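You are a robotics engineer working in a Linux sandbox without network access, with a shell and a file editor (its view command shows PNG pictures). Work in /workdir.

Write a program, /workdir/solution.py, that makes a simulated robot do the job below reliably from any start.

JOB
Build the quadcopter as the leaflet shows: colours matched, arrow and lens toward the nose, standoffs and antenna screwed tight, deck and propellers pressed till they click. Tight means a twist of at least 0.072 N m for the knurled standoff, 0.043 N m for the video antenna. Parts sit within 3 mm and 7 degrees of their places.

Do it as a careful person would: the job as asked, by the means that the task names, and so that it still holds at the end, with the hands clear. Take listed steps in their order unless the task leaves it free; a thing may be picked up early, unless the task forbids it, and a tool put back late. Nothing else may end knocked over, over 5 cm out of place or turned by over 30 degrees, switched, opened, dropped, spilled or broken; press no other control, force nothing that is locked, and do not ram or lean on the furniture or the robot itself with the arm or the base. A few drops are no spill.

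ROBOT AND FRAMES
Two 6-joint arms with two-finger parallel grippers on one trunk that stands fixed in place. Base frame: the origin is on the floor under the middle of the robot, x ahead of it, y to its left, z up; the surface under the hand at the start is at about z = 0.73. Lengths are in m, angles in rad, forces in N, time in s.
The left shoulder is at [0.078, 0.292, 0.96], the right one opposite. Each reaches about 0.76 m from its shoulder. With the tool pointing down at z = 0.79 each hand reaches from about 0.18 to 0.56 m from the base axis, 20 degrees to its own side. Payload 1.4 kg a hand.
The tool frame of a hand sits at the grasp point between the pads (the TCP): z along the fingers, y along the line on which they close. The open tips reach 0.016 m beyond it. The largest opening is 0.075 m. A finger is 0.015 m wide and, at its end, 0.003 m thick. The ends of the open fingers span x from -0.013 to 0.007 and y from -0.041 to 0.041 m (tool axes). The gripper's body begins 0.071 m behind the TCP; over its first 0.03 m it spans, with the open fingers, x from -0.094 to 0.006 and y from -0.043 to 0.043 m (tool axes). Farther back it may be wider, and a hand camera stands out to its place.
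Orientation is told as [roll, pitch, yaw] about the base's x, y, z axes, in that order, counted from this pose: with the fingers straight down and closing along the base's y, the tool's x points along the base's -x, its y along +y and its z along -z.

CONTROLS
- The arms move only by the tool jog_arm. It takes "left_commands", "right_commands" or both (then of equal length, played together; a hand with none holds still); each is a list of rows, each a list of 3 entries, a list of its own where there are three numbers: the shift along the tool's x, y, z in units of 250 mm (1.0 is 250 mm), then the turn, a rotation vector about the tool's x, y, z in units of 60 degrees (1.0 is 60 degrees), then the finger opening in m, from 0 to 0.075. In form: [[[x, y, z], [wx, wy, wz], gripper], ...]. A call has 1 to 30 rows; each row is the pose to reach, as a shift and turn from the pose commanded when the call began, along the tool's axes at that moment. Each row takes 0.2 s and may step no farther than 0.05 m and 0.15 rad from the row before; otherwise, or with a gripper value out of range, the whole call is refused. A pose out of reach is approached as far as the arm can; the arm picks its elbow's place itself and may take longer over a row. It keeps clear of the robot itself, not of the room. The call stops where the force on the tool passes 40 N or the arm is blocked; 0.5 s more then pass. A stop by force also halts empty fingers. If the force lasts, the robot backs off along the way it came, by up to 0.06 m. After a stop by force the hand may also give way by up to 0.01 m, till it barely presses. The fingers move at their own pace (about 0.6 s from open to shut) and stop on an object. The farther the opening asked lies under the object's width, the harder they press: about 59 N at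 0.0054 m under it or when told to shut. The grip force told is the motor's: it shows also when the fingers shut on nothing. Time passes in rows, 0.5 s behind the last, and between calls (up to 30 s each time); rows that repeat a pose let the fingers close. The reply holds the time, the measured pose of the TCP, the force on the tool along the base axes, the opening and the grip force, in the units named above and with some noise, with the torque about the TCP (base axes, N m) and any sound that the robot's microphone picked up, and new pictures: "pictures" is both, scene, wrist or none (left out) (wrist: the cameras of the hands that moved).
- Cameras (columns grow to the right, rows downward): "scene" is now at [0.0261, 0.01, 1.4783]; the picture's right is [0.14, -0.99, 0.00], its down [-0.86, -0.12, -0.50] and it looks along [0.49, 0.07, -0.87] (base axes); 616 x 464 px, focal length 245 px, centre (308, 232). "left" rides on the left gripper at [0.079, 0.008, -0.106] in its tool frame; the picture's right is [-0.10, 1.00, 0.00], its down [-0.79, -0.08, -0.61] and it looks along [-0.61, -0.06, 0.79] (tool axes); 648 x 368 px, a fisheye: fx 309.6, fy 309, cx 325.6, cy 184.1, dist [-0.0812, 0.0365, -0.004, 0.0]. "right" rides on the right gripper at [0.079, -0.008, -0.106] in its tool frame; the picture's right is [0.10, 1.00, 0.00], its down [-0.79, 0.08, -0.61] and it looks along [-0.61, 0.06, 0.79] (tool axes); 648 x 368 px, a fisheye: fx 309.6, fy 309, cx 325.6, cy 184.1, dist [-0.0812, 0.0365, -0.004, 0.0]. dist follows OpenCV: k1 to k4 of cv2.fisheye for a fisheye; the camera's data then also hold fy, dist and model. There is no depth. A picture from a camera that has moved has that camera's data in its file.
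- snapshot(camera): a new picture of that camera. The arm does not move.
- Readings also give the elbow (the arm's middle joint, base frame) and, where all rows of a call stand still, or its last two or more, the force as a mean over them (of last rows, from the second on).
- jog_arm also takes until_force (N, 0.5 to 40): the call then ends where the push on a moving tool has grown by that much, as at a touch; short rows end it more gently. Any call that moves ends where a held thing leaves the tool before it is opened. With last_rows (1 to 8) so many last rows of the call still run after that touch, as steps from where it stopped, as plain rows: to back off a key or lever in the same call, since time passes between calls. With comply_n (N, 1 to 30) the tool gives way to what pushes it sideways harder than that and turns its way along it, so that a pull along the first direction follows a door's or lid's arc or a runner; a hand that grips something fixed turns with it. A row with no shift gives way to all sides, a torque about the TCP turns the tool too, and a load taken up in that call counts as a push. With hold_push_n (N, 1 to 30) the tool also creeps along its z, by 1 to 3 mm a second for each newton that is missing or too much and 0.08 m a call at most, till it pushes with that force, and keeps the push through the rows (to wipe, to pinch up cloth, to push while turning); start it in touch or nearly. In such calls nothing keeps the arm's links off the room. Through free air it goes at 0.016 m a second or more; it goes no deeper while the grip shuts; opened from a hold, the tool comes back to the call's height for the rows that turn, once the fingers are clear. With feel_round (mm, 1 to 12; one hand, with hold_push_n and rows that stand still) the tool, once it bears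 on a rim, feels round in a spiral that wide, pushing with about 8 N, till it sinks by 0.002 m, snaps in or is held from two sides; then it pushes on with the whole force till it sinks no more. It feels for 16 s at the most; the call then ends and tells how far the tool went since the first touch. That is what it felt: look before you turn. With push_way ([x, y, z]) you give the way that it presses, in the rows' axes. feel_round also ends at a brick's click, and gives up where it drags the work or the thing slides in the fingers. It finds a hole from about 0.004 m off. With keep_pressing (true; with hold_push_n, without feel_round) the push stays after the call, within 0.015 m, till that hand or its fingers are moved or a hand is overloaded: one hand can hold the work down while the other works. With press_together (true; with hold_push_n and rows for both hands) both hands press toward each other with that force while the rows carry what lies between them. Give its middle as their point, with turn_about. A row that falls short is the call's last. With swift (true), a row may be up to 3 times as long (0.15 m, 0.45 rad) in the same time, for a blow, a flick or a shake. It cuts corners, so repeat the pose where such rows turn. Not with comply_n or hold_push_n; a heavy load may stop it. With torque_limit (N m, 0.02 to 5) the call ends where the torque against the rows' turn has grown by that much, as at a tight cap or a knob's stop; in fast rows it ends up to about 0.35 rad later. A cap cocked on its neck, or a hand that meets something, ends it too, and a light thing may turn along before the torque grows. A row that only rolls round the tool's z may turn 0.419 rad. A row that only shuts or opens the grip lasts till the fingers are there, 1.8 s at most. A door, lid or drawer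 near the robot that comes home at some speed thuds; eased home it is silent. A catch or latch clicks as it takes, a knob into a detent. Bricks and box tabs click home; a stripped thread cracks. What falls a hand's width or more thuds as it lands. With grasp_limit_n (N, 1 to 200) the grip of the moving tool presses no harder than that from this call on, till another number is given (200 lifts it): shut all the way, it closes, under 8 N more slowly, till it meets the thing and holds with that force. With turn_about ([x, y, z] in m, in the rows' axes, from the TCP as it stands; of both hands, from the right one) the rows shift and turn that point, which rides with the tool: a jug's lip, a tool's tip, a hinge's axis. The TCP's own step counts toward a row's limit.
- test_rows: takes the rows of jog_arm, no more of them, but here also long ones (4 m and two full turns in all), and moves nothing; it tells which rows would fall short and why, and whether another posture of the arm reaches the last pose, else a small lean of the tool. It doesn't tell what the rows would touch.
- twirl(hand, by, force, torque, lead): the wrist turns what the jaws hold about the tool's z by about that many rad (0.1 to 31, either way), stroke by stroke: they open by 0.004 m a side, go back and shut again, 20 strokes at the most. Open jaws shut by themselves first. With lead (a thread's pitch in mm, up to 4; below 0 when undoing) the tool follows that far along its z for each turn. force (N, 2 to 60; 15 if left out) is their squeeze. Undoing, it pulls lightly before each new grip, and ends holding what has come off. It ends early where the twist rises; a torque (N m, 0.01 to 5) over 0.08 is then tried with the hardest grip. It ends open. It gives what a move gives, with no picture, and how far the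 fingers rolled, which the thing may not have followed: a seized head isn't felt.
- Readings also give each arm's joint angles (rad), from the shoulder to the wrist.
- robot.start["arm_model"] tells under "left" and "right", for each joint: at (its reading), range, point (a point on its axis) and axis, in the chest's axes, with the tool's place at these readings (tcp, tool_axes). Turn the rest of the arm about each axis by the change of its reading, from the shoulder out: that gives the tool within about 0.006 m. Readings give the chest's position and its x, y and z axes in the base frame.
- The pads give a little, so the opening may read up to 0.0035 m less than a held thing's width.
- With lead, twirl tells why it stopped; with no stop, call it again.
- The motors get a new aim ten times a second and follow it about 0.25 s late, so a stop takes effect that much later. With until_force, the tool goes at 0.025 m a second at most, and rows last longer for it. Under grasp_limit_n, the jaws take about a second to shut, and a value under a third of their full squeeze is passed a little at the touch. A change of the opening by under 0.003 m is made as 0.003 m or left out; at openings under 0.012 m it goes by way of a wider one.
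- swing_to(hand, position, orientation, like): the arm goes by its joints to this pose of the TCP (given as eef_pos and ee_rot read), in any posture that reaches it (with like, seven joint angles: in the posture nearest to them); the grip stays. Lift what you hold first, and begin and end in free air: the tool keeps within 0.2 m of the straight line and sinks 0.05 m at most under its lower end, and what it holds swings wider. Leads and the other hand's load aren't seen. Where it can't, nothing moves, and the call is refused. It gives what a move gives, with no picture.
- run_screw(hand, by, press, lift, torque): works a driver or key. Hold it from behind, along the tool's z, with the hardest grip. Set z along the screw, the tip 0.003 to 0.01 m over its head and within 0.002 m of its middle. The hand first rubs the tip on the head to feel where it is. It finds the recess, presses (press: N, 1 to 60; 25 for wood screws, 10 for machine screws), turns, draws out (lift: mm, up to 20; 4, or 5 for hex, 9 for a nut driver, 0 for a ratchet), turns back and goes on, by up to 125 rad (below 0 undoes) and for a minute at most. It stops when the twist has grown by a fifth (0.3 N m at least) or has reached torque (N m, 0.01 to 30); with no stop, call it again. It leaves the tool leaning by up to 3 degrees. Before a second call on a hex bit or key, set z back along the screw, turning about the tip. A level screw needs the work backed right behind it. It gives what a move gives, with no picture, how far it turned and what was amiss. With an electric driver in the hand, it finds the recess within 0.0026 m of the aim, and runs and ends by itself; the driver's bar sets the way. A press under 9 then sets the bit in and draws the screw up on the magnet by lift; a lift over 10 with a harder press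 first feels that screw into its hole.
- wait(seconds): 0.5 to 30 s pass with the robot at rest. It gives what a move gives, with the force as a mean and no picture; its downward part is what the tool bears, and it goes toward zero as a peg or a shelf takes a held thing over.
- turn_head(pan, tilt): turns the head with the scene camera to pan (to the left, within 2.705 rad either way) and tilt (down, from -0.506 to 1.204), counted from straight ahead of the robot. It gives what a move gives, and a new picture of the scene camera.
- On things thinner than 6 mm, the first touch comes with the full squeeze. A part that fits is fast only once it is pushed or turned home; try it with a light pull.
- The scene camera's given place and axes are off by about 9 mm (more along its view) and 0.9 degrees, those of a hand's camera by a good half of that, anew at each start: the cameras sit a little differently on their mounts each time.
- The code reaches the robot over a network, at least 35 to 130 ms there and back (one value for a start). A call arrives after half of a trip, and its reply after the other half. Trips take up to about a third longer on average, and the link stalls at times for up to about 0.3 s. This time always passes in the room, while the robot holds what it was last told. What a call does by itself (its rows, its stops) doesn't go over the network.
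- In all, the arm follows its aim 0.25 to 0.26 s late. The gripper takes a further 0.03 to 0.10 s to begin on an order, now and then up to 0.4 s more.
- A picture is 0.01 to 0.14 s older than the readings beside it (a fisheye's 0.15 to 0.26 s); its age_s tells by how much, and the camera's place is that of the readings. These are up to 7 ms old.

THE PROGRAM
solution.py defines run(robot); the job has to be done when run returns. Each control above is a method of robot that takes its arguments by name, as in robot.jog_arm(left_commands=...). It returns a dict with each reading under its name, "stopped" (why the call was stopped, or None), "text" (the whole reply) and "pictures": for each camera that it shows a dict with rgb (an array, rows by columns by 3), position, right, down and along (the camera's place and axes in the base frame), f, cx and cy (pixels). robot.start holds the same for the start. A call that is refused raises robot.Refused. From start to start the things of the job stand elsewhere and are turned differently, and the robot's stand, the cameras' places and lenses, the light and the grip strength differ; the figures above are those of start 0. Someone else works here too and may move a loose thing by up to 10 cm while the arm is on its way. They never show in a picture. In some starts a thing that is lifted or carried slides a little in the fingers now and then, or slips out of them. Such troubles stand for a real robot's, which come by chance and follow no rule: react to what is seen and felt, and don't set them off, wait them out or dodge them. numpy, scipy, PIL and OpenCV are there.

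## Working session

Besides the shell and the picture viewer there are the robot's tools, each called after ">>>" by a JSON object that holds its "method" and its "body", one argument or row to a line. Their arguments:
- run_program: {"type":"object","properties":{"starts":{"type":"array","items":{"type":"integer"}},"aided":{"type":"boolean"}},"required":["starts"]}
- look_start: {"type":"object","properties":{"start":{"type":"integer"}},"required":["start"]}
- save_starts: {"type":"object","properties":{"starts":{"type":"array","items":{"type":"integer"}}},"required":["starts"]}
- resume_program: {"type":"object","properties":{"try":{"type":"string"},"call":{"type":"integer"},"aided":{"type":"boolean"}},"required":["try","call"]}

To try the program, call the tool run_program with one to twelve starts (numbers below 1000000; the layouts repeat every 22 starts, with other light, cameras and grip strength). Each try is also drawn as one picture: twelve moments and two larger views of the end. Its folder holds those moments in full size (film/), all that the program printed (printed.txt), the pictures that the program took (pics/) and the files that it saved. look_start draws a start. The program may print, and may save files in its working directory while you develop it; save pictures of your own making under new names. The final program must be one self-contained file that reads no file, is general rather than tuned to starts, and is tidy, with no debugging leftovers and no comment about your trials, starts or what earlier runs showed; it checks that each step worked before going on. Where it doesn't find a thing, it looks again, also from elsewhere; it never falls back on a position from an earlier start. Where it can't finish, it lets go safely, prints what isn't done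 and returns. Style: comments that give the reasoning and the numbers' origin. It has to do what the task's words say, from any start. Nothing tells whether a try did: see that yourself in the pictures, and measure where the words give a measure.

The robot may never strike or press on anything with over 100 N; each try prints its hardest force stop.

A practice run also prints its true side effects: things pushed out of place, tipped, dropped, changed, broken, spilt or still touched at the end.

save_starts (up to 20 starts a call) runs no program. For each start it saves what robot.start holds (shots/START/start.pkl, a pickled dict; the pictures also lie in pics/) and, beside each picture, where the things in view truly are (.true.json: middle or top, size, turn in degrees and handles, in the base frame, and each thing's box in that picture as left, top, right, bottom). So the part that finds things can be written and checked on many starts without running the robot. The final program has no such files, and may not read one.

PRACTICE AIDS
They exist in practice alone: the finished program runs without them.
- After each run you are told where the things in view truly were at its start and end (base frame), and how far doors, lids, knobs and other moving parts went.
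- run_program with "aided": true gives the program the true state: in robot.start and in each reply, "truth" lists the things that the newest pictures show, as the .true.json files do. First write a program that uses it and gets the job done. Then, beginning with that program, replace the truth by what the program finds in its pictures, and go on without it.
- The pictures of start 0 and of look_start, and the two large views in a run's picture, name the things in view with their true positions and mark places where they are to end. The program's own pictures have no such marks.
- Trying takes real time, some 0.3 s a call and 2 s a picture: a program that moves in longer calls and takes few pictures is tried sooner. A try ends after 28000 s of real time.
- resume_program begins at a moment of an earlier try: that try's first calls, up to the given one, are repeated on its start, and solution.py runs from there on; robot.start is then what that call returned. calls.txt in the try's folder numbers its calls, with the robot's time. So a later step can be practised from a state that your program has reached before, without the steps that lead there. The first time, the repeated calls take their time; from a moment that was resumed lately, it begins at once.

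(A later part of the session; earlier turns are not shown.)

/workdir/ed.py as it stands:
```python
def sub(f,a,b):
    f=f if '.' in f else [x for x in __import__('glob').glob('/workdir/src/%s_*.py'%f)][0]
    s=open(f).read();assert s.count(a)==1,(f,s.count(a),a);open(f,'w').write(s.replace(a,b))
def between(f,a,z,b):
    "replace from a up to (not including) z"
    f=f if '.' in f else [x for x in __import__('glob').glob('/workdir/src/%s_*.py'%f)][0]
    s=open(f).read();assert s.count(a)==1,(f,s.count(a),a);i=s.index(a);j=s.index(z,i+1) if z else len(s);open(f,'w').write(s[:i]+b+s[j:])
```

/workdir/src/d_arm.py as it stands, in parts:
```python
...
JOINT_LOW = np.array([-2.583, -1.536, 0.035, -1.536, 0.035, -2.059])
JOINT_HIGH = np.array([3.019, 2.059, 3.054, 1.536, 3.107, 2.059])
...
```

```bash
cd /workdir && cat src/a0_base.py src/d_arm.py src/k_plan.py
```

```text
from functools import cached_property, lru_cache, partial

import cv2
import numpy as np
from scipy.linalg import block_diag
from scipy.spatial import ConvexHull
from scipy.spatial.transform import Rotation

MM = 1e-3
DEG = np.pi / 180
UP = np.array([0.0, 0.0, 1.0])


# ---------------------------------------------------------------------------
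# Poses are 4 x 4 matrices, in metres. Most functions also take stacks of them.
# ---------------------------------------------------------------------------

def rot(axis, a):
    R, i, j = np.zeros(np.shape(a) + (3, 3)), (axis + 1) % 3, (axis + 2) % 3
    R[..., axis, axis] = 1
    R[..., i, i] = R[..., j, j] = np.cos(a)
    R[..., j, i], R[..., i, j] = np.sin(a), -np.sin(a)
    return R


rot_x, rot_y, rot_z = (partial(rot, axis) for axis in range(3))


def rot_of(vector):
    return cv2.Rodrigues(np.asarray(vector, float))[0]


def vector_of(R):
    return Rotation.from_matrix(R).as_rotvec()


def pose(R=None, p=(0, 0, 0)):
    R = np.eye(3) if R is None else R
    T = np.zeros(np.broadcast_shapes(R.shape[:-2], np.shape(p)[:-1]) + (4, 4))
    T[..., :3, :3], T[..., :3, 3], T[..., 3, 3] = R, p, 1
    return T


def inv(T):
    return pose(T[:3, :3].T, -T[:3, :3].T @ T[:3, 3])


def apply(T, points):
    return np.asarray(points, float) @ T[:3, :3].T + T[:3, 3]


def shifted(T, by):
    return pose(T[..., :3, :3], T[..., :3, 3] + by)


def raised(T, by):
    return shifted(T, np.multiply.outer(by, UP))


def moved(T, step):
    """T shifted by step[:3] and turned about its own origin by step[3:]."""
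    return pose(rot_of(step[3:]) @ T[..., :3, :3], T[..., :3, 3] + step[:3])


def step_between(A, B):
    """The step that moved() needs to get from A to B."""
    return np.r_[B[:3, 3] - A[:3, 3], vector_of(B[:3, :3] @ A[:3, :3].T)]


def norm(v):
    return float(np.linalg.norm(v))


def unit(v):
    return v / np.maximum(np.linalg.norm(v, axis=-1, keepdims=True), 1e-12)


def distances(A, B):
    """From each of the points A to each of the points B."""
    return np.sqrt(sum((A[..., :, None, k] - B[..., None, :, k]) ** 2 for k in range(A.shape[-1])))


def wrap(a):
    return (a + np.pi) % (2 * np.pi) - np.pi


def yaw_of(T):
    return np.arctan2(T[1, 0] - T[0, 1], T[0, 0] + T[1, 1])


def angle_between(a, b):
    return float(np.arctan2(norm(np.cross(a, b)), np.dot(a, b)))


def swing(a, b):
    """The least rotation that takes the direction a to b."""
    return rot_of(unit(np.cross(a, b)) * angle_between(a, b))


# ---------------------------------------------------------------------------
# The arms. Links and joint ranges are those of robot.start["arm_model"].
# ---------------------------------------------------------------------------

JOINT_LOW = np.array([-2.583, -1.536, 0.035, -1.536, 0.035, -2.059])
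JOINT_HIGH = np.array([3.019, 2.059, 3.054, 1.536, 3.107, 2.059])
LINKS = np.array([(0.02, 0, 0), (0, 0, 0.264), (-0.06, 0, 0.245), (0, 0, 0.074), (0.044, 0, 0.1663)])
# The weights (N) that each joint bears: of the elbow, the two parts of the wrist, and the hand.
WEIGHTS = np.triu(np.ones((6, 4)), -1)[[0, 1, 2, 3, 4, 4]] * (12.3, 4.9, 3.9, 6.9)
# How far a joint trails its aim while it moves (rad): its friction over its stiffness (N m/rad).
# A joint sticks and slips, so a step finer than FINEST does more harm than good.
TRAIL = np.array([0.004, 0.012, 0.005, 0.004, 0.004, 0.003])
STIFFNESS = np.array([80, 80, 80, 10, 10, 10])
FINEST = np.array([0.0012, 0.0008, 0.001, 0.0015, 0.0025, 0.003])
WIDEST = 0.075
DOWN = np.diag([-1.0, 1.0, -1.0])  # the tool's axes with the fingers straight down
BALLS = np.r_[np.full(12, 0.042), 0.072, 0.042, 0.042]  # radii


class Arm:
    """The kinematics of one arm, its readings, and what it was last told."""

    def __init__(self, name, reply):
        self.name = name
        self.side = 1 if name == "right" else -1
        self.base = np.array([0.06, -0.3 * self.side, 0.96])
        self.parked = np.array([-0.1 if name == "right" else -0.5, 0.1, 1.7, 1.25, np.pi / 2, 0])
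        self.read(reply)
        self.aim, self.opening = self.q.copy(), min(self.gap, WIDEST)
        self.astray = False  # whether the robot has changed its aim by itself

    def chain(self, q):
        """Points on the six joint axes, the axes, and the tool's pose."""
        A = rot_z(self.side * q[..., 0])
        p = self.base + A @ LINKS[0]
        points, axes = [self.base + 0 * p], [self.side * A[..., 2]]
        for k in (1, 2, 3):
            points.append(p)
            axes.append(A[..., 1])
            A = A @ rot_y(q[..., k])
            p = p + A @ LINKS[k]
        B = A @ rot_x(self.side * (q[..., 4] - np.pi / 2)) @ rot_z(self.side * q[..., 5])
        axes += [self.side * A[..., 0], self.side * B[..., 2]]
        return np.stack(points + [p, p], axis=-2), np.stack(axes, axis=-2), pose(B, p + B @ LINKS[4])

    def forward(self, q):
        return self.chain(q)[2]

    def jacobian(self, q, point):
        points, axes, _ = self.chain(q)
        return np.vstack([np.cross(axes, point - points).T, axes.T])

    def loads(self, q):
        """Roughly, the torques of the arm's weight, taken to sit at the elbow, the wrist and the hand."""
        points, axes, T = self.chain(q)
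        masses = np.concatenate([points[..., 2:5, :], (T @ (-0.03, 0, -0.1, 1))[..., None, :3]], axis=-2)
        moments = WEIGHTS @ masses - WEIGHTS.sum(axis=1)[:, None] * points
        return moments[..., 0] * axes[..., 1] - moments[..., 1] * axes[..., 0]

    def balls(self, q):
        """The middles of balls that cover the arm from the shoulder to the wrist, then the palm, the camera and the fingers."""
        points, axes, T = self.chain(q)
        shoulder, elbow, fourth, wrist = (points[..., k, :] for k in (1, 2, 3, 4))
        links = [a + (b - a) * k / 4 for a, b in ((shoulder, elbow), (elbow, fourth)) for k in range(4)]
        hand = [(T @ (x, 0, z, 1))[..., :3] for x, z in ((-0.044, -0.085), (0.07, -0.113), (-0.01, -0.02))]
        return np.stack([shoulder - 0.06 * UP] + links + [fourth, wrist, wrist - 0.063 * self.side * axes[..., 4, :]] + hand, axis=-2)

    def inverse(self, T):
        """The elbow-up joint angles for a tool pose; out of reach, the elbow is straight."""
        wrist = T[..., :3, 3] - T[..., :3, :3] @ LINKS[4] - self.base
        heading = np.arctan2(wrist[..., 1], wrist[..., 0])
        M = rot_z(-heading) @ T[..., :3, :3]
        pitch = np.arctan2(M[..., 0, 2], M[..., 2, 2]) % (2 * np.pi)
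        out = np.hypot(wrist[..., 0], wrist[..., 1]) - LINKS[0, 0] - LINKS[3, 2] * np.sin(pitch)
        up = wrist[..., 2] - LINKS[3, 2] * np.cos(pitch)
        a, b = LINKS[1, 2], np.hypot(LINKS[2, 0], LINKS[2, 2])
        bend = np.arccos(np.clip((out * out + up * up - a * a - b * b) / (2 * a * b), -1, 1))
        shoulder = np.arctan2(out, up) - np.arctan2(b * np.sin(bend), a + b * np.cos(bend))
        elbow = bend + np.arctan2(-LINKS[2, 0], LINKS[2, 2])
        return np.stack([self.side * heading, shoulder, elbow, pitch - shoulder - elbow,
                         np.pi / 2 - self.side * np.arcsin(np.clip(M[..., 1, 2], -1, 1)),
                         self.side * np.arctan2(M[..., 1, 0], M[..., 1, 1])], axis=-1)

    def read(self, reply):
        """The joints read in steps of 1.5 mrad; the TCP's place, given to 0.1 mm, refines them."""
        q = np.delete(reply[self.name + "_joint angles"], 2)
        p = self.forward(q)[:3, 3]
        J = self.jacobian(q, p)[:3]
        miss = np.array(reply[self.name + "_eef_pos"]) - p
        self.q = q + J.T @ np.linalg.solve(J @ J.T + np.eye(3) * 0.1 ** 2, miss)
        self.gap = reply[self.name + "_finger_gap"]
        self.squeeze = reply[self.name + "_finger_force"]
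        self.force = np.array(reply.get(self.name + "_mean force") or reply[self.name + "_ft_force"])
        self.torque = np.array(reply[self.name + "_wrist_torque"])

    def aims_along(self, path):
        """Aims that draw each joint along the path against its friction; one that is there is left alone."""
        aims, aim, at = [], self.q, self.q
        for q in path:
            moves = np.abs(q - at) > FINEST
            aim = np.where(moves, q + np.sign(q - at) * TRAIL, aim)
            at = np.where(moves, q, at)
            aims.append(aim)
        return aims

    def learn(self, step):
        """The robot doesn't tell its aim, but in free air that lies just ahead of each joint's last step."""
        aim = np.where(np.abs(step) < 0.003, np.clip(self.aim, self.q - TRAIL, self.q + TRAIL), self.q + np.sign(step) * TRAIL)
        self.aim = self.aim + (0.8 if self.astray else 0.3) * (aim - self.aim)
        self.astray = False

    def fill(self, aims):
        """The aims with more between them, so that no row passes 0.05 m or 0.15 rad."""
        rows, last = [], self.aim
        for aim in aims:
            for n in range(1, 200):
                between = np.linspace(last, aim, n + 1)
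                poses = self.forward(between)
                steps = np.array([step_between(A, B) for A, B in zip(poses, poses[1:])]).reshape(-1, 2, 3)
                if (np.linalg.norm(steps, axis=2) < (0.048, 0.144)).all():
                    break
            rows += list(between[1:])
            last = aim
        return rows

    def rows(self, aims, opening):
        poses = inv(self.forward(self.aim)) @ self.forward(np.array(aims))
        return [[(T[:3, 3] / 0.25).tolist(), (vector_of(T[:3, :3]) / (60 * DEG)).tolist(), float(opening)]
                for T in poses]


# ---------------------------------------------------------------------------
# Plans: which hand and grip, where to set a thing down in between, where to build.
# ---------------------------------------------------------------------------

HOVER = 0.045  # a hand looks from this far above where it is to go
RELEASE = 0.0016  # between a finger and the thing that it lets go


def leaning(poses):
    """The cost of a hand's lean, and of one finger standing lower than the other."""
    lean, roll = np.arccos(np.clip(-poses[..., 2, 2], -1, 1)), np.arcsin(np.minimum(np.abs(poses[..., 2, 1]), 1))
    cost = (np.maximum(lean - 10 * DEG, 0) / (30 * DEG)) ** 2 + (roll / (16 * DEG)) ** 2
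    return np.where((lean < 64 * DEG) & (roll < 40 * DEG), cost, np.inf)


def posture(world, ground, hand, tools):
    """The cost of the arm's posture at each tool pose and above it, with the other arm parked."""
    q, other = hand.joints_for(tools), world.other(hand).arm
    cost = strain(hand, q)
    i = np.flatnonzero(np.isfinite(cost))
    balls = hand.arm.balls(q[i])
    cost[i] = np.maximum(cost[i], strain(hand, hand.joints_for(raised(tools[i], HOVER))))
    cost[i[ground.bars(balls) | (between_arms(balls, other.balls(other.parked)) < 0.01)]] = np.inf
    return cost


def best_few(costs, count):
    i = np.argsort(costs)[:count]
    return i[np.isfinite(costs[i])]


def footprint():
    """Points all over the frame with its arms on, and where the fingers will hold these."""
    arms = [(r, w) for r in range(45, 141, 12) for w in (-8, 8)] + [(MOTOR, 15), (MOTOR, -15), (58, 18), (58, -18)]
    body = [(x, y) for x in (-18, 0, 18) for y in range(-88, 80, 11)] + [(x, y) for x in (-36, 36) for y in (-24, -8, 8, 24)]
    flat = np.vstack([body] + [np.array(arms) @ rot_z(a)[:2, :2].T for a in DIAGONALS])
    return np.c_[flat, np.zeros(len(flat))] * MM


FOOTPRINT = footprint()


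def rooms(world, sites, things):
    """How far the quadcopter, built at each site, stays from each of the things."""
    cells = None
    for thing in things:
        ground = Ground(thing.pieces(), (0.1, -0.5), (0.7, 0.5))
        if cells is None:
            cells = ground.cells(FOOTPRINT @ sites[:, :3, :3].transpose(0, 2, 1) + sites[:, None, :3, 3])
        yield ground.room()[cells].min(axis=1) if ground.top.any() else np.ones(len(sites))


def choose_sites(world):
    """Poses for the frame and their costs: clear of what is fixed, with few things to be put aside, with the
    screws where a hand can turn them upright (0.47 m from its shoulder) and the motors in reach and over the table.
    The things to be screwed lie on the right and the propellers on the left."""
    x, y, yaw = (v.ravel() for v in np.meshgrid(np.arange(0.29, 0.495, 0.01), np.arange(-0.3, 0.305, 0.01), np.arange(36) * 10 * DEG))
    sites = np.concatenate([world.frame.pose[None], pose(rot_z(yaw), np.c_[x, y, TABLE + 0 * x])])
    cost = np.r_[0, np.full(len(x), 1.0)]
    screws, motors = CORNERS + [(0, -79)], [(MOTOR * np.cos(a), MOTOR * np.sin(a)) for a in DIAGONALS]
    for points, far, scale in ((screws, 0.42, 0.025), (motors, 0.5, 0.05)):
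        at = (sites[:, :2, :2] @ np.transpose(points) * MM).transpose(0, 2, 1) + sites[:, None, :2, 3]
        reach = distances(at, np.array([hand.arm.base[:2] for hand in world.hands]))
        awkward = (np.maximum(reach - far, 0) / scale) ** 2 + (np.maximum(0.3 - reach, 0) / 0.04) ** 2
        cost += (awkward + ((1, 0) if points is screws else (0, 1))).min(axis=2).max(axis=1)
    cost += (np.maximum(world.table[0] - SHAPES["table"].high[0] + 0.03 - at[..., 0].min(axis=1), 0) / 0.005) ** 2
    keep = np.r_[0, np.flatnonzero(cost < 16)]
    sites, cost, things = sites[keep], cost[keep], world.known(world.frame)
    for thing, room in zip(things, rooms(world, sites, things)):
        if thing.kind in FIXED + ("antenna",):
            cost += np.where(room < 0.006, np.inf, 3 * np.maximum(1 - room / (0.08 if thing is world.leaflet else 0.03), 0) ** 2)
        else:
            cost += np.clip((0.03 - room) / 0.018, 0, 1) ** 2 * 1.5
    chosen = [0]
    for i in best_few(cost, 3000):
        if len(chosen) < 12 and all(abs(wrap(yaw_of(sites[i]) - yaw_of(sites[k]))) > 15 * DEG for k in chosen[1:]):
            chosen.append(i)
    return sites[chosen], cost[chosen]


class Plan:
    def __init__(self, cost=np.inf, hand=None, grip=None, width=None, goal=None, number=None):
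        """goal: where this grip takes the thing; number: which of the targets that is, or None for a stop on the way."""
        self.cost, self.hand, self.grip, self.width, self.goal, self.number = cost, hand, grip, width, goal, number


class Planner:
    """Weighs all the grips on one thing."""

    def __init__(self, world, thing, shunned=()):
        """shunned: (hand, tool pose) that have failed."""
        self.world, self.thing, self.shunned = world, thing, shunned
        self.grips, self.widths, self.costs = grips(thing.kind)
        self.ground = world.ground(thing)

    @cached_property
    def starts(self):
        """Each hand's costs of the grips on the thing where it lies."""
        own = self.costs + self.alone(self.thing.pose)
        return {hand: self.reach(hand, self.thing.pose[None], own, SPARE)[0] for hand in self.world.hands}

    def alone(self, T):
        """The costs that the thing's own shape and its tilt give the grips."""
        tools, middle = T @ self.grips, apply(T, self.thing.shape.middle)[:2]
        cost = leaning(tools)
        i = np.flatnonzero(np.isfinite(cost))
        cost[i] += 0.3 * Ground([(self.thing.shape, T)], middle - 0.15, middle + 0.15).cramp(tools[i], self.widths[i] + 2 * SPARE)
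        return cost

    def posture(self, hand, tools):
        cost = posture(self.world, self.ground, hand, tools)
        for failed, T in self.shunned:
            if failed is hand:
                near = (np.linalg.norm(tools[:, :3, 3] - T[:3, 3], axis=1) < 0.04) * (tools[:, :3, :3] * T[:3, :3]).sum(axis=(1, 2))
                cost += 2 * np.exp((near - 3) / 0.15)
        return cost

    def reach(self, hand, poses, costs, spare, within=np.inf):
        """The costs, with those of taking each grip on the thing at each of the poses. The best postures have their
        room checked first, and no more once they can't come within so much of the best."""
        i = np.flatnonzero(np.isfinite(costs))
        tools = (poses[:, None] @ self.grips[i]).reshape(-1, 4, 4)
        rough = np.tile(costs[i], len(poses)) + self.posture(hand, tools)
        order, full = best_few(rough, 15000), np.full(len(rough), np.inf)
        for k in range(0, len(order), 500):
            j = order[k:k + 500]
            if full.min() + within < rough[j[0]]:
                break
            full[j] = rough[j] + self.ground.cramp(tools[j], self.widths[i[j % len(i)]] + 2 * spare)
        result = np.full((len(poses), len(costs)), np.inf)
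        result[:, i] = full.reshape(len(poses), len(i))
        return result

    def best(self, costs, goals, numbers):
        """The cheapest plan, from each hand's costs by goal and grip."""
        hand = min(costs, key=lambda hand: costs[hand].min())
        k, g = np.unravel_index(costs[hand].argmin(), costs[hand].shape)
        return Plan(costs[hand][k, g], hand, self.grips[g], self.widths[g], goals[k], numbers[k])

    def spots(self):
        """Free places on the table, away from where the quadcopter is built."""
        ground, room = self.ground, self.thing.shape.radius
        free = ground.room()[::10, ::10]
        at = np.dstack(np.meshgrid(*[ground.low[k] + np.arange(free.shape[k]) * 0.01 for k in (0, 1)], indexing="ij"))
        free = np.minimum(free, (SHAPES["table"].high[:2] - np.abs(at - self.world.table[:2])).min(axis=2) - 0.01)
        if self.world.site is not None:
            site = apply(self.world.site, FOOTPRINT)[:, :2]
            free = np.minimum(free, distances(at, site).min(axis=2) - 0.01)
        reach = np.array([np.abs(np.linalg.norm(at - hand.arm.base[:2], axis=2) - 0.37) for hand in self.world.hands])
        cost = np.where(free > room + 0.008, np.maximum(room + 0.05 - free, 0) / 0.02 + (reach.min(axis=0) / 0.1) ** 2
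                        + reach.max(axis=0) / 0.15 + np.linalg.norm(at - self.thing.middle[:2], axis=2), np.inf)
        spots = []
        while len(spots) < 7 and np.isfinite(cost.min()):
            spots.append(at.reshape(-1, 2)[cost.argmin()])
            cost[np.linalg.norm(at - spots[-1], axis=2) < 0.07] = np.inf
        return spots

    def by_way_of(self, R, ends):
        """The best plan to set the thing down so turned. ends: each hand's costs of the grips at the targets."""
        rest = resting(self.thing.shape, R)
        stops = np.array([pose(rot_z(k * np.pi / 6), (*spot, TABLE)) @ rest for spot in self.spots() for k in range(12)])
        if not len(stops):
            return Plan()
        own = self.alone(stops[0])

        def there(costs, spare):
            few = {hand: np.where(np.isin(np.arange(len(own)), best_few(costs[hand] + own, 800)[::8]), costs[hand] + own, np.inf) for hand in costs}
            return {hand: self.reach(hand, stops, few[hand], spare) for hand in costs}

        # Where no grip leads on to a target, a stop that is more upright and nearer is still a step ahead.
        onward = np.full(len(stops), 25 + 10 * np.arccos(np.clip(R[2, 2], -1, 1))) if ends else np.zeros(len(stops))
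        for costs in there(ends, SPARE).values():
            onward = np.minimum(onward, costs.min(axis=1))
        return self.best({hand: costs + onward[:, None] + 3 for hand, costs in there(self.starts, RELEASE).items()}, stops, [None] * len(stops))

    def rests(self):
        """The ways in which the thing can lie, each as near to its present turn as its symmetry allows."""
        return [max(R @ spins(self.thing.kind), key=lambda R: R[2] @ self.thing.pose[2, :3]) for R in rests(self.thing.kind)]

    def aside(self):
        """A plan to put the thing out of the way as it lies."""
        return self.by_way_of(max(self.rests(), key=lambda R: R[2] @ self.thing.pose[2, :3]), {})

    def from_hand(self, hand):
        """A plan to set down what the hand already holds, in any way that it can lie."""
        self.grips, self.widths, self.costs = inv(self.thing.local)[None], np.array([hand.width]), np.zeros(1)
        self.starts = {hand: self.costs}
        return min((self.by_way_of(R, {}) for R in self.rests()), key=lambda plan: plan.cost)

    def onto(self, targets, extra=0):
        """A plan to take the thing to one of the targets, or a step toward it."""
        own = self.alone(targets[0])
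        if self.thing.kind in SCREWED:
            own[:-24] = np.inf
        extra, numbers = np.reshape(extra, (-1, 1)), range(len(targets))
        plan = self.best({hand: self.reach(hand, targets, start + own, RELEASE, 0) + extra for hand, start in self.starts.items()}, targets, numbers)
        if plan.cost > 12:
            ends = {hand: (self.reach(hand, targets, self.costs + own, RELEASE, 1) + extra).min(axis=0) for hand in self.starts}
            for k, R in enumerate(self.rests()):
                if k == 1:  # from here on, a grip that sets the thing upright somewhere is good enough
                    righting = self.costs + self.alone(raised(resting(self.thing.shape, rests(self.thing.kind)[0]), TABLE)) + 8
                    ends = {hand: np.minimum(costs, righting) for hand, costs in ends.items()}
                if R[2, 2] > min(self.thing.pose[2, 2], 0.9) - 0.3 and plan.cost > 12 + 12 * (k > 0):
                    plan = min(plan, self.by_way_of(R, ends), key=lambda plan: plan.cost)
        return plan
```

```bash
cd /workdir && cat src/l_drive.py src/n_build.py
```

```text
# ---------------------------------------------------------------------------
# Moving and looking.
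# ---------------------------------------------------------------------------

# The survey's views for either hand: the camera's x and its y to the hand's own side (m), the hand's
# turn to that side and its lean forward (degrees). They keep the hands within 0.39 m of the middle,
# as a wall may stand at the table's edge.
SURVEY = [(0.28, 0.14, 0, 3), (0.15, 0.14, 0, 0), (0.15, 0.32, 0, 0), (0.28, 0.32, 0, 3), (0.44, 0.33, -80, 0),
          (0.38, 0.24, 0, 12), (0.44, 0.17, 80, 0), (0.29, 0.18, 70, 0)]
SURVEY_HEIGHT = 1.06


def straight(A, B, pace):
    """Poses from just after A to B."""
    step = step_between(A, B)
    n = int(max(norm(step[:3]) / pace, norm(step[3:]) / (4 * pace))) + 1
    return np.array([moved(A, step * (k + 1) / n) for k in range(n)])


class Trouble(Exception):
    """A step didn't go as planned; the caller looks again and tries anew."""


class Driver:
    def __init__(self, robot):
        self.robot = robot
        self.world = World([Arm(name, robot.start) for name in ("left", "right")])
        self.hands = self.world.hands
        self.restless = False

    def note(self, reply):
        for hand in self.hands:
            hand.arm.read(reply)
        self.present()
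        return reply

    def present(self):
        """Sets the belief's hands where they are now, after work on older pictures."""
        for hand in self.hands:
            hand.stand(hand.arm.q, hand.arm.gap)

    def play(self, aims, hold=0, **options):
        """Sends each hand through its aims. The reply tells whether that was cut short."""
        aims = {hand.arm: hand.arm.fill(some) for hand, some in aims.items()}
        n = max(map(len, aims.values())) + hold
        for k in range(0, n, 30):
            part = {arm: (rows + rows[-1:] * n)[k:min(k + 30, n)] for arm, rows in aims.items()}
            commands = {arm.name + "_commands": arm.rows(rows, arm.opening) for arm, rows in part.items()}
            reply = self.note(self.robot.jog_arm(**commands, **options))
            reply["short"] = bool(reply["stopped"]) or "out of reach" in reply["text"]
            for arm, rows in part.items():
                arm.aim = arm.q.copy() if reply["short"] else rows[-1]
                arm.astray |= reply["short"]
            if reply["short"]:
                break
        return reply

    def move(self, paths, hold=1, free=True, **options):
        """Takes each hand along its path of joint angles; free: through free air."""
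        trails = {hand: np.array([hand.arm.q, *path]) for hand, path in paths.items()}
        reply = self.play({hand: hand.arm.aims_along(path) for hand, path in paths.items()}, hold, **options)
        if reply["short"] and free:
            raise Trouble(reply["stopped"] or "a pose was out of reach")
        self.restless = max(norm(trail[-1] - trail[-5:][0]) for trail in trails.values()) > 0.15
        for hand, trail in trails.items():
            if free and (hand.arm.astray or not self.restless):
                self.settle()
                hand.arm.learn(trail[-1] - trail[-3:][0])
        return reply

    def settle(self):
        """The arms creep on for up to a second after a long move."""
        for _ in range(4):
            if self.restless:
                before = [hand.arm.q for hand in self.hands]
                self.note(self.robot.wait(seconds=0.5))
                self.restless = max(np.abs(hand.arm.q - q).max() for hand, q in zip(self.hands, before)) > 0.003

    def glide(self, hand, T, pace=0.015, **options):
        """Straight to T, at so many metres a row."""
        path = hand.joints_for(straight(hand.pose, T, pace))
        if not np.isfinite(strain(hand, path[-1], -0.1)):
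            raise Trouble("a pose is out of reach")
        return self.move({hand: path}, **options)

    def rise(self, hand, by):
        """Straight up, or as far as the arm can. A stop on the way, as when a finger brushes past, doesn't end it."""
        for _ in range(3):
            start = hand.pose
            path = hand.joints_for(straight(start, raised(start, by), 0.012))
            path = path[np.cumprod(np.isfinite(strain(hand, path, -0.08))) > 0]
            if not len(path) or not self.move({hand: path}, 0, False)["short"]:
                return
            by = max(by - hand.pose[2, 3] + start[2, 3], 0.005)

    def route(self, hand, goal):
        """Joint angles up, across and down to the goal: as low and direct as the things in the way allow."""
        held, other = hand.held, self.world.other(hand)
        ground, others = self.world.ground(held), other.arm.balls(other.q)
        points = SKIN[:, :3] + np.outer(SKIN[:, 3], (0, max(hand.gap, hand.arm.opening) / 2, 0))
        if held:
            points = np.vstack([points, apply(held.local, held.shape.points[held.shape.rank < 200 / len(held.shape.rank)])])
        haven, low, routes = hand.arm.base + (0.28, 0.1 * hand.arm.side, 0), min(hand.pose[2, 3], goal[2, 3]), []
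        for rise in (0, 0.03, 0.06, 0.1, 0.15):
            for pull in (0, 0.07, 0.18):
                legs = []
                for T in (hand.pose, goal):
                    up = raised(T, max(low + rise - T[2, 3], 0))
                    inward = (haven - up[:3, 3]) * (1, 1, 0)
                    pulled = shifted(up, unit(inward) * min(pull, norm(inward)))
                    legs.append(hand.joints_for(np.concatenate([T[None], straight(T, up, 0.03), straight(up, pulled, 0.04)])))
                a, b = legs[0][-1], legs[1][-1]
                across = hand.pose_at(np.linspace(a, b, int(max(np.abs(b - a).max() / 0.13, norm(b[:3] - a[:3]) / 0.11)) + 2))
                across = hand.joints_for(raised(across, np.maximum(low + rise - across[:, 2, 3], 0)))
                path = np.vstack([legs[0][1:], across, legs[1][::-1]])
                poses, balls = hand.pose_at(path), hand.arm.balls(path)
                skin = points @ poses[:, :3, :3].transpose(0, 2, 1) + poses[:, None, :3, 3] - 0.012 * UP
                trouble = (np.minimum(CRAMPED[ground.passes(skin, np.ones(len(points)))], 30) + 30 * ground.bars(balls)
                           + 60 * np.isinf(strain(hand, path, -0.02)) + 60 * (between_arms(balls, others) < 0))
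                routes.append((trouble.sum() + 0.1 * len(path) + 10 * rise, path))
        return min(routes, key=lambda route: route[0])[1]

    def travel(self, hand, goal):
        self.move({hand: self.route(hand, goal)})

    def park(self, hand):
        if norm(hand.q - hand.arm.parked) > 0.1:
            self.travel(hand, hand.pose_at(hand.arm.parked))

    def set_fingers(self, hand, opening):
        hand.arm.opening = min(opening, WIDEST)
        return self.play({hand: [hand.arm.aim]})

    def shoot(self, hand):
        self.settle()
        picture = Picture(hand, self.robot.snapshot(camera=hand.name)["pictures"][hand.name])
        picture.beside = self.world.other(hand).pieces()
        return picture

    def look(self, hand):
        self.present()
        picture = self.shoot(hand).develop()
        self.world.observe_fingers(picture)
        return picture

    def survey(self, shift=0.0):
        """Pictures of the whole table from both hands; shift: so much farther ahead and lower than usual."""
        pictures = []
        for x, y, turn, lean in SURVEY:
            paths = {}
            for hand in self.hands:
                side = -hand.arm.side
                R = rot_z(side * turn * DEG) @ rot_y(-lean * DEG) @ DOWN
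                paths[hand] = [hand.arm.inverse(pose(R, (x + shift, side * y, SURVEY_HEIGHT - abs(shift)) - R @ hand.camera.local[:3, 3]))]
            self.move(paths)
            pictures += [self.shoot(hand) for hand in self.hands]
        return pictures


# ---------------------------------------------------------------------------
# Building, in the leaflet's order.
# ---------------------------------------------------------------------------

STEPS = (["red arm"] * 2 + ["blue arm"] * 2 + ["clamp plate"] + ["standoff"] * 4
         + ["power board", "flight controller", "receiver", "nose camera", "antenna", "deck", "battery"]
         + ["red propeller"] * 2 + ["blue propeller"] * 2)
PRESSED = ("deck", "red propeller", "blue propeller")
# Where a hole may truly be, around where it is seen. The arm lands 0.7 mm off its aim, by chance.
SPOTS = np.stack(np.meshgrid(*[np.arange(-4, 4.1, 0.25) * MM] * 2), axis=-1).reshape(-1, 2)
LANDING = np.exp(-(distances(SPOTS, SPOTS) / 0.0013) ** 2)


class Builder(Handler):
    def set_up(self):
        self.world.take_stock(self.survey())
        self.present()

    def make_room(self):
        world = self.world
        loose = [thing for thing in world.known(world.frame) if thing.kind not in FIXED and not thing.built]
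        for thing, room in zip(loose, list(rooms(world, world.site[None], loose))):
            if room[0] < 0.011:
                self.uncover(thing)
                self.put_aside(thing)

    def place_frame(self):
        world = self.world
        self.find(world.frame)
        sites, costs = choose_sites(world)
        plan = self.planner(world.frame).onto(sites[1:], costs[1:])
        world.site = sites[0] if costs[0] <= costs.min() + 1 else sites[1 + (np.argmin(costs[1:]) if plan.number is None else plan.number)]
        self.make_room()
        if norm(step_between(world.frame.pose, world.site)) > 0.01:
            self.set_down(self.fetch(world.frame, lambda: world.site[None]).hand, world.site)
        world.site = world.frame.pose

    def seats(self, kind):
        """The free places for that kind: what bears each, and the pose on that."""
        bearer, places, _ = SEATS[kind]
        taken = [thing.middle for thing in self.world.all(kind) if thing.built]
        return [(body, place @ pose(R)) for body in self.world.all(bearer) for place in places for R in spins(kind)
                if all(norm(apply(body.pose @ place, SHAPES[kind].middle) - at) > 0.02 for at in taken)]

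    def inspect(self, hand, bearer):
        """Looks at the frame, at what is to bear the thing, and at the thing in the hand."""
        picture = self.look(hand)
        if hand.held:
            self.check_hold(hand, picture)
        self.sight(self.world.frame, picture)
        if bearer is not self.world.frame:
            self.world.observe(bearer, picture, spread(0.3, 0, 0, 1.5))
        return picture

    def thread(self, hand, bearer, place, entered):
        """Gets the held thing onto its pins or into its socket: lowers it lightly, and if it doesn't sink
        by that much, lifts it and tries where the hole is likeliest to be after all the tries so far."""
        thing, lead = hand.held, SEATS[hand.held.kind][2] * MM

        def over(height, aside=(0, 0)):
            return shifted(bearer.pose @ place, (*aside, height)) @ inv(thing.local)

        self.travel(hand, over(lead + 0.022))
        self.inspect(hand, bearer)
        off = np.linalg.norm(SPOTS, axis=1)
        odds = np.exp(-(off / 0.001) ** 2) + 0.05 * np.exp(-(off / 0.0028) ** 2)
        for hop in range(self.HOPS):
            aim = SPOTS[np.argmax(LANDING @ odds)]
            self.glide(hand, over(lead + 0.0035, aim), 0.008)
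            if hop % 3 == 2:
                self.inspect(hand, bearer)
            self.glide(hand, over(lead - 0.005, aim), 0.003, free=False)
            landed = thing.pose[:3, 3] - (bearer.pose @ place)[:3, 3]
            self.landed(hop, aim, landed, lead)
            if landed[2] < lead - entered:
                return True
            odds = odds * (1 - 0.85 * np.exp(-(distances(SPOTS, landed[None, :2])[:, 0] / 0.0009) ** 2))
        return False

    HOPS = 12

    def landed(self, *a):
        pass

    def lower(self, hand, seat):
        """Down to the seat, till the thing rests with a light push. Tells how far above the seat it ends."""
        thing = hand.held
        T = shifted(seat, (thing.pose[:3, 3] - seat[:3, 3]) * (0.5, 0.5, 0))
        self.glide(hand, raised(T, -0.004) @ inv(thing.local), 0.004, free=False)
        return thing.pose[2, 3] - seat[2, 3]

    def lean_on(self, hand, force, q=None):
        """Pushes straight down with that force. Each joint is aimed past its place by its share of the
        push over its stiffness, so the soft wrist doesn't tip the thing or push it sideways."""
        q = hand.q if q is None else q
        bend = hand.arm.jacobian(q, hand.held.middle)[:3].T @ (-force * UP) / STIFFNESS
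        aims = np.linspace(hand.arm.aim, q + bend + TRAIL * np.tanh(bend / 0.01), 5)[1:]
        return self.play({hand: aims}, 1)

    def install(self, kind):
        world = self.world
        self.find(world.frame)
        thing = min((thing for thing in world.all(kind) if not thing.built), key=lambda thing: (not thing.found, norm(thing.middle - world.frame.middle)))
        self.find(thing)
        seats = self.seats(kind)
        plan = self.fetch(thing, lambda: np.array([body.pose @ place for body, place in seats]))
        self.finish(plan.hand, thing, *seats[plan.number])

    def finish(self, hand, thing, bearer, place):
        for _ in range(3):
            if not self.thread(hand, bearer, place, 0.0025):
                raise Trouble("the " + thing.kind + " doesn't go on")
            if self.lower(hand, bearer.pose @ place) < 0.0035:
                break
            self.rise(hand, 0.02)
        self.let_go(hand, bearer)
        self.approve(hand, thing, bearer, place)

    def approve(self, hand, thing, bearer, place):
        """Looks whether the thing sits in its place. If not, it counts as loose, to be picked up again."""
        thing.loosen(spread(1, 1.5, 1.5, 1.5))
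        picture = self.inspect(hand, bearer)
        self.sight(thing, picture)
        middle = pose(None, thing.shape.middle)
        miss = step_between(thing.pose @ middle, bearer.pose @ place @ middle)
        if thing.kind in SCREWED:
            miss[5] = 0
        if norm(miss[:3]) > 0.003 or norm(miss[3:]) > 6 * DEG:
            raise Trouble("the " + thing.kind + " doesn't sit right")
        thing.put(bearer, bearer.pose @ place, spread(0.3, 0.2, 0.3, 1.5))
        self.world.observe(thing, picture)
        thing.built = True
```

```bash
cd /workdir && cat src/m_handle.py && grep -n "def strain" -A22 src/*.py && cat devtail.py mk
```

```text
# ---------------------------------------------------------------------------
# Picking things up and setting them down.
# ---------------------------------------------------------------------------

NUDGED = spread(4, 0, 0, 3)  # how far a touch may push a thing on the table
SLID = np.diag(np.array([2.5 * MM, 0.2 * MM, 2.5 * MM, 0.5 * DEG, 5 * DEG, 0.5 * DEG]) ** 2)  # in the fingers


class Handler(Driver):
    def __init__(self, robot):
        super().__init__(robot)
        self.shunned = []  # grips that have failed: the thing, the hand and the tool's pose

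    def planner(self, thing):
        return Planner(self.world, thing, [(hand, T) for other, hand, T in self.shunned if other is thing])

    def sight(self, thing, picture):
        """Makes sure that the thing lies about where it is believed to."""
        if not self.world.follow(thing, picture, NUDGED):
            thing.found = False
            raise Trouble("the " + thing.kind + " isn't where it was")
        if thing.kind == "standoff":
            self.world.tell_ends(thing, [picture])

    def grips_it(self, hand):
        return hand.width - 0.006 < hand.gap < hand.width + 0.003

    def check_hold(self, hand, picture):
        """Makes sure that the thing is still in the fingers, and finds out whether it has slid or swung."""
        thing, R = hand.held, twice(hand.pose[:3, :3])
        if not self.grips_it(hand):
            raise Trouble("the " + thing.kind + " has slipped out")
        if not self.world.follow(thing, picture, R @ SLID @ R.T):
            pad = hand.pose @ pose(None, PAD_MIDDLE)
            poses = [pad @ pose(rot_y(a * DEG)) @ inv(pad) @ thing.pose for a in (-20, 20, -40, 40, -65, 65)]
            if not self.world.choose(thing, poses, 4 * R @ SLID @ R.T, [picture]):
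                raise Trouble("the " + thing.kind + " isn't in the fingers as it was")

    def approach(self, thing, weigh):
        """Hovers over the thing as weigh(planner) plans to grip it, and returns that plan."""
        for _ in range(4):
            plan, planned = weigh(self.planner(thing)), thing.pose
            if not np.isfinite(plan.cost):
                raise Trouble("no grip fits the " + thing.kind)
            hand = plan.hand
            self.park(self.world.other(hand))
            hand.arm.opening = min(plan.width + 2 * SPARE, WIDEST)
            self.travel(hand, raised(thing.pose @ plan.grip, HOVER))
            self.sight(thing, self.look(hand))
            change = step_between(planned @ plan.grip, thing.pose @ plan.grip)
            if norm(change[:3]) < 0.005 and norm(change[3:]) < 8 * DEG:
                return plan
        raise Trouble("the " + thing.kind + " looks different each time")

    def pick(self, thing, weigh):
        plan = self.approach(thing, weigh)
        hand, T = plan.hand, thing.pose @ plan.grip
        # What is too flat to be held above the table is held with the fingertips on it.
        flat = apply(T, SKIN[:, :3])[:, 2].min() < TABLE + 0.0013
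        self.shunned.append((thing, hand, T))
        self.glide(hand, raised(T, 0.008))
        self.glide(hand, raised(T, -0.0015 * flat), 0.005, free=False)
        if hand.pose[2, 3] > T[2, 3] + 0.004:
            raise Trouble("a finger met something at the " + thing.kind)
        hand.width = plan.width
        self.set_fingers(hand, 0)
        if not self.grips_it(hand):
            self.set_fingers(hand, plan.width + 2 * SPARE)
            raise Trouble("the fingers missed the " + thing.kind)
        self.shunned.pop()
        # The pads have centred the thing and squared it.
        thing.attach(hand)
        contact = apply(plan.grip, PAD_MIDDLE)
        R = swing(thing.local[:3, :3] @ plan.grip[:3, 1], np.array([0, 1.0, 0])) @ thing.local[:3, :3]
        thing.local = pose(R, apply(thing.local, contact) * (1, 0, 1) - R @ contact)
        thing.loosen(spread(0.8, 0.3, 1, 1.5))
        hand.held = thing
        self.rise(hand, HOVER)
        if not self.grips_it(hand):
            raise Trouble("the " + thing.kind + " has slipped out")
        return plan

    def let_go(self, hand, onto=None):
        """Opens the fingers a little and lifts them off."""
        thing, hand.held = hand.held, None
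        thing.attach(onto)
        self.set_fingers(hand, hand.width + 2 * RELEASE + 0.002)
        self.rise(hand, HOVER)

    def set_down(self, hand, goal):
        thing = hand.held
        self.travel(hand, raised(goal, HOVER) @ inv(thing.local))
        self.check_hold(hand, self.look(hand))
        self.glide(hand, raised(goal, 0.006) @ inv(thing.local))
        self.glide(hand, raised(goal, -0.0015) @ inv(thing.local), 0.004, free=False)
        self.let_go(hand)
        thing.loosen(spread(1, 1.5, 2, 2))
        self.world.lay(thing)
        self.sight(thing, self.look(hand))

    def put_aside(self, thing):
        plan = self.pick(thing, Planner.aside)
        self.set_down(plan.hand, plan.goal)

    def uncover(self, thing):
        for other in self.world.overlapping(thing):
            if other.kind not in FIXED and not other.built and other is not self.world.frame and self.world.bottom(other) > self.world.bottom(thing):
                self.put_aside(other)

    def fetch(self, thing, targets):
        """Takes the thing in a grip that suits one of the targets, setting it down on the way as needed."""
        self.uncover(thing)
        for _ in range(5):
            plan = self.pick(thing, lambda planner: planner.onto(targets()))
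            if plan.number is not None:
                return plan
            self.set_down(plan.hand, plan.goal)
        raise Trouble("no grip takes the " + thing.kind + " to its place")

    def recover(self):
        """After trouble: ends with both hands empty and above all things."""
        for hand in self.hands:
            thing = hand.held
            if thing and not self.grips_it(hand):
                hand.held, thing.found = None, False
                thing.attach(None)
            if hand.pose[2, 3] < TABLE + 0.1:
                self.rise(hand, HOVER)
            if hand.held:
                self.lay_down(hand)

    def lay_down(self, hand):
        """Sets down what the hand holds at a free spot, however it hangs."""
        thing = hand.held
        try:
            plan = self.planner(thing).from_hand(hand)
            if np.isfinite(plan.cost):
                self.set_down(hand, plan.goal)
        except Trouble:
            if hand.held:
                self.glide(hand, raised(hand.pose, TABLE - apply(thing.pose, thing.shape.corners)[:, 2].min()), 0.005, free=False, until_force=4)
        if hand.held:
            self.let_go(hand)
            thing.found = False

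    def look_around(self, at):
        """Pictures of a place on the table, taken from 0.18 m over it in three different postures."""
        at, world = np.r_[at[:2], TABLE], self.world
        yaws = np.repeat(np.arange(24) * 15 * DEG, 5)
        turns = rot_z(yaws) @ rot_y(np.tile([0, 15, -15, -30, -45], 24) * DEG) @ DOWN
        tools, ground = pose(turns, at - 0.18 * turns[:, :, 2]), world.ground()
        cramp = ground.cramp(tools, 0.04) + leaning(tools)
        costs = {hand: cramp + posture(world, ground, hand, tools) for hand in self.hands}
        hand, pictures = min(costs, key=lambda hand: np.sort(costs[hand])[20]), []
        self.park(world.other(hand))
        hand.arm.opening, cost = 0.04, costs[hand]
        while len(pictures) < 3 and np.isfinite(cost.min()):
            self.travel(hand, tools[cost.argmin()])
            pictures.append(self.look(hand))
            cost = cost + 8 * np.maximum(1 - np.abs(wrap(yaws - yaws[cost.argmin()])) / (80 * DEG), 0)
        return pictures

    def look_everywhere(self, shift=0.0):
        for hand in self.hands:
            self.park(hand)
            hand.arm.opening = WIDEST
        pictures = [picture.develop() for picture in self.survey(shift)]
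        self.world.review(pictures, Chart(pictures))
        self.present()

    def look_at(self, at):
        pictures = self.look_around(at)
        self.world.review(pictures, Chart(pictures, at[:2] - 0.22, at[:2] + 0.22))
        self.present()

    def find(self, thing):
        """Looks for a missing thing: where it last was, under things that don't lie flat, and all over the table."""
        world = self.world
        if not thing.found and thing.quality:
            self.look_at(thing.middle)
        for other in world.known(world.frame):
            if not thing.found and not thing.quality and world.propped(other):
                at = other.middle
                self.put_aside(other)
                self.look_at(at)
        for shift in (0.03, -0.03):
            if not thing.found:
                self.look_everywhere(shift)
        if not thing.found:
            raise Trouble("the " + thing.kind + " is nowhere to be seen")
src/h_ground.py:108:def strain(hand, q, spare=0.04):
src/h_ground.py-109-    """The cost of postures near the joints' ends, infinite where they leave less than spare or the arm meets itself.
src/h_ground.py-110-    The elbow is kept from straightening and folding, and the fourth joint from where it sticks."""
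src/h_ground.py-111-    low, high = JOINT_LOW.copy(), JOINT_HIGH + 0 * q
src/h_ground.py-112-    low[2], high[..., 2], high[..., 3] = 0.42, 2.54, np.clip(1.34 + 0.3 * (q[..., 2] - 0.8), 1.34, 1.46)
src/h_ground.py-113-    margin = np.minimum(q - low, high - q) - spare
src/h_ground.py-114-    balls = hand.arm.balls(q)
src/h_ground.py-115-    apart = distances(balls[..., :8, :], balls[..., 12:14, :]).min(axis=(-1, -2)) - 0.085 - spare / 4
src/h_ground.py-116-    cost = 1.5 * (np.maximum(1 - margin / 0.25, 0) ** 2).sum(axis=-1) + 1.5 * np.maximum(1 - apart / 0.04, 0) ** 2
src/h_ground.py-117-    return np.where((margin.min(axis=-1) < 0) | (apart < 0), np.inf, cost)
src/h_ground.py-118-
src/h_ground.py-119-
src/h_ground.py-120-def between_arms(balls, others):
src/h_ground.py-121-    """The room between two arms."""
src/h_ground.py-122-    return (distances(balls[..., 7:, :], others[..., 4:, :]) - BALLS[7:, None] - BALLS[4:]).min(axis=(-1, -2))


import pickle, time, traceback
KEEP=('stud','local','errors','found','quality','built','white','q','gap','width')
def state(W):
    B=W.belief.bodies;ix=lambda b:None if b is None else B.index(b)
    return (W.belief.P.astype(np.float32),[{**{k:v for k,v in vars(b).items() if k in KEEP},'_p':ix(getattr(b,'parent',None)),'_h':ix(getattr(b,'held',None))} for b in B],W.table,W.site,
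            [{k:v for k,v in vars(h.arm).items()} for h in W.hands])
def set_state(W,st):
    B=W.belief.bodies;W.belief.P=st[0].astype(float);W.table,W.site=st[2:4]
    for b,v in zip(B,st[1]):
        v=dict(v);p=v.pop('_p');h=v.pop('_h',None);vars(b).update(v)
        if hasattr(b,'parent'): b.parent=None if p is None else B[p]
        if hasattr(b,'held'): b.held=None if h is None else B[h]
    for h,a in zip(W.hands,st[4] if len(st)>4 else []): vars(h.arm).update(a)
    for h in W.hands: h.correct(0)
class Recorder:
    def __init__(s, robot, n=0):
        s.robot=robot; s.start=robot.start; s.Refused=robot.Refused; s.n=n; s.clock=0
        s.f=open('calls.pkl','wb'); s.put('start',{},robot.start)
    def put(s,name,kw,r):
        if isinstance(r,dict):
            s.clock=r.get('clock',s.clock)
            r=dict(r); r['pictures']={c:{**p,'rgb':cv2.imencode('.png',p['rgb'])[1]} for c,p in r.get('pictures',{}).items()}
        pickle.dump((name,kw,r,time.time(),time.process_time(),s.n),s.f); s.f.flush()
    def __getattr__(s,name):
        def call(**kw):
            s.n+=1
            try: r=getattr(s.robot,name)(**kw)
            except s.Refused as e: s.put(name,kw,str(e)); raise
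            s.put(name,kw,r); return r
        return call
def fmt(v,k=1,d=1): return '['+' '.join('%.*f'%(d,x) for x in np.ravel(v)/k)+']'
def fstep(d): return fmt(d[:3],MM)+fmt(d[3:],DEG)
class Dev(Builder):
    def __init__(s,robot,resume=None):
        s.lf=open('log.txt','w');s.sf=open('states.pkl','wb')
        super().__init__(Recorder(robot,resume[0] if resume else 0))
        if resume: set_state(s.world,resume[2]);s.note(robot.start)
        fit=s.world.fit
        def logged(body,picture,*a):
            T=inv(picture.hand.pose)@body.pose;f=fit(body,picture,*a);picture.recall()
            if s.loud: s.say('    fit',getattr(body,'kind','fingers'),'q%.2f n%d'%(f.quality,f.count),'SHIFT'*bool(f.shifted),fstep(step_between(T,inv(picture.hand.pose)@body.pose)))
            return f
        s.world.fit=logged;s.loud=bool(resume)
    def say(s,*a): print(s.robot.n,'%.0f'%s.robot.clock,*a,file=s.lf,flush=True)
    def keep(s,label): pickle.dump((s.robot.n,label,state(s.world)),s.sf);s.sf.flush()
    def note(s,reply):
        if reply.get('stopped'): s.say('  STOP',reply['stopped'][:150])
        for line in reply['text'].split('\n') if 'text' in reply else []:
            if 'sound' in line or 'heard' in line or 'click' in line: s.say('  SOUND',line[:150])
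        return super().note(reply)
    def look(s,hand):
        s.present();s.keep('look '+hand.name);s.say('  look',hand.name,'gap %.1f'%(hand.gap/MM),'F',fmt(hand.arm.force));return super().look(hand)
    def set_up(s):
        super().set_up();s.loud=True;s.say('found',', '.join('%s %.2f'%(t.kind,t.quality) for t in s.world.things if t.quality<.62))
    def pick(s,thing,weigh):
        s.keep('pick '+thing.kind)
        def w(p):
            plan=weigh(p)
            if plan.hand: s.say(' plan',thing.kind,fmt(thing.middle,MM,0),plan.hand.name,'lean %.0f cost %.1f'%(np.degrees(np.arccos(-(thing.pose@plan.grip)[2,2])),plan.cost),'to',plan.number,fmt(plan.goal[:3,3],MM,0),'pad',fmt(apply(plan.grip,PAD_MIDDLE),MM))
            return plan
        plan=super().pick(thing,w);s.say(' picked, gap %.1f of %.1f'%(plan.hand.gap/MM,plan.width/MM));s.keep('picked '+thing.kind);return plan
    def inspect(s,hand,bearer):
        p=super().inspect(hand,bearer)
        if hand.held:
            k=hand.held.kind;c=[(b.pose@pl) for b,pl in s.seats(k)]
            if c:
                T=min(c,key=lambda T:norm(step_between(T,hand.held.pose)*[1,1,0,.05,.05,.05]));s.say('   off seat',fstep(step_between(T,hand.held.pose)))
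        return p
    def landed(s,hop,aim,landed,lead): s.say('   hop',hop,'aim',fmt(aim,MM),'landed',fmt(landed-lead*UP,MM))
    def lower(s,hand,seat):
        z=super().lower(hand,seat);s.say('   lowered %.1f'%(z/MM),'F',fmt(hand.arm.force));return z
    def approve(s,hand,thing,bearer,place):
        sight=s.sight
        def logged(t,p):
            sight(t,p)
            if t is thing: m=pose(None,t.shape.middle);s.say('   sits',fstep(step_between(bearer.pose@place@m,t.pose@m)))
        s.sight=logged
        try: super().approve(hand,thing,bearer,place)
        finally: del s.sight
    def look_at(s,at): s.say(' look_at',fmt(at,MM,0));s.loud=False;super().look_at(at);s.loud=True;s.missing()
    def look_everywhere(s,*a): s.say(' look_everywhere');s.keep('everywhere');s.loud=False;super().look_everywhere(*a);s.loud=True;s.missing()
    def missing(s): s.say(' missing',[t.kind for t in s.world.things if not t.found]);s.keep('reviewed')
    def step(s,label,f,*a,tries=3):
        for k in range(tries):
            s.keep('step '+label);s.say('STEP',label)
            try:
                if k: s.recover()
                f(*a);return True
            except Trouble as e: s.say('TROUBLE',e)
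            except Exception: s.say('CRASH',traceback.format_exc())
        print('failed',label)
        try: s.recover()
        except Exception: s.say('CRASH',traceback.format_exc())
def resume_state(run,n):
    f=open('/workdir/runs/%s/states.pkl'%run,'rb');out=None
    while True:
        try: c=pickle.load(f)
        except EOFError: return out
        if c[0]==n: out=c
#!/bin/bash
cd /workdir; cat src/*.py devtail.py ${1:-ex.py} > solution.py; python3 -m py_compile solution.py
```

```bash
cd /workdir && ./py - <<'E'
from ed import *
sub('d_','        for aim in aims:\n            for n in range(1, 200):','        for aim in np.clip(aims, JOINT_LOW + 0.01, JOINT_HIGH - 0.01):\n            for n in range(1, 200):')
E
./mk
```

```text
Traceback (most recent call last):
  File "<stdin>", line 2, in <module>
  File "/workdir/ed.py", line 2, in sub
    f=f if '.' in f else [x for x in __import__('glob').glob('/workdir/src/%s_*.py'%f)][0]
                         ~~~~~~~~~~~~~~~~~~~~~~~~~~~~~~~~~~~~~~~~~~~~~~~~~~~~~~~~~~~~~~^^^
IndexError: list index out of range
```

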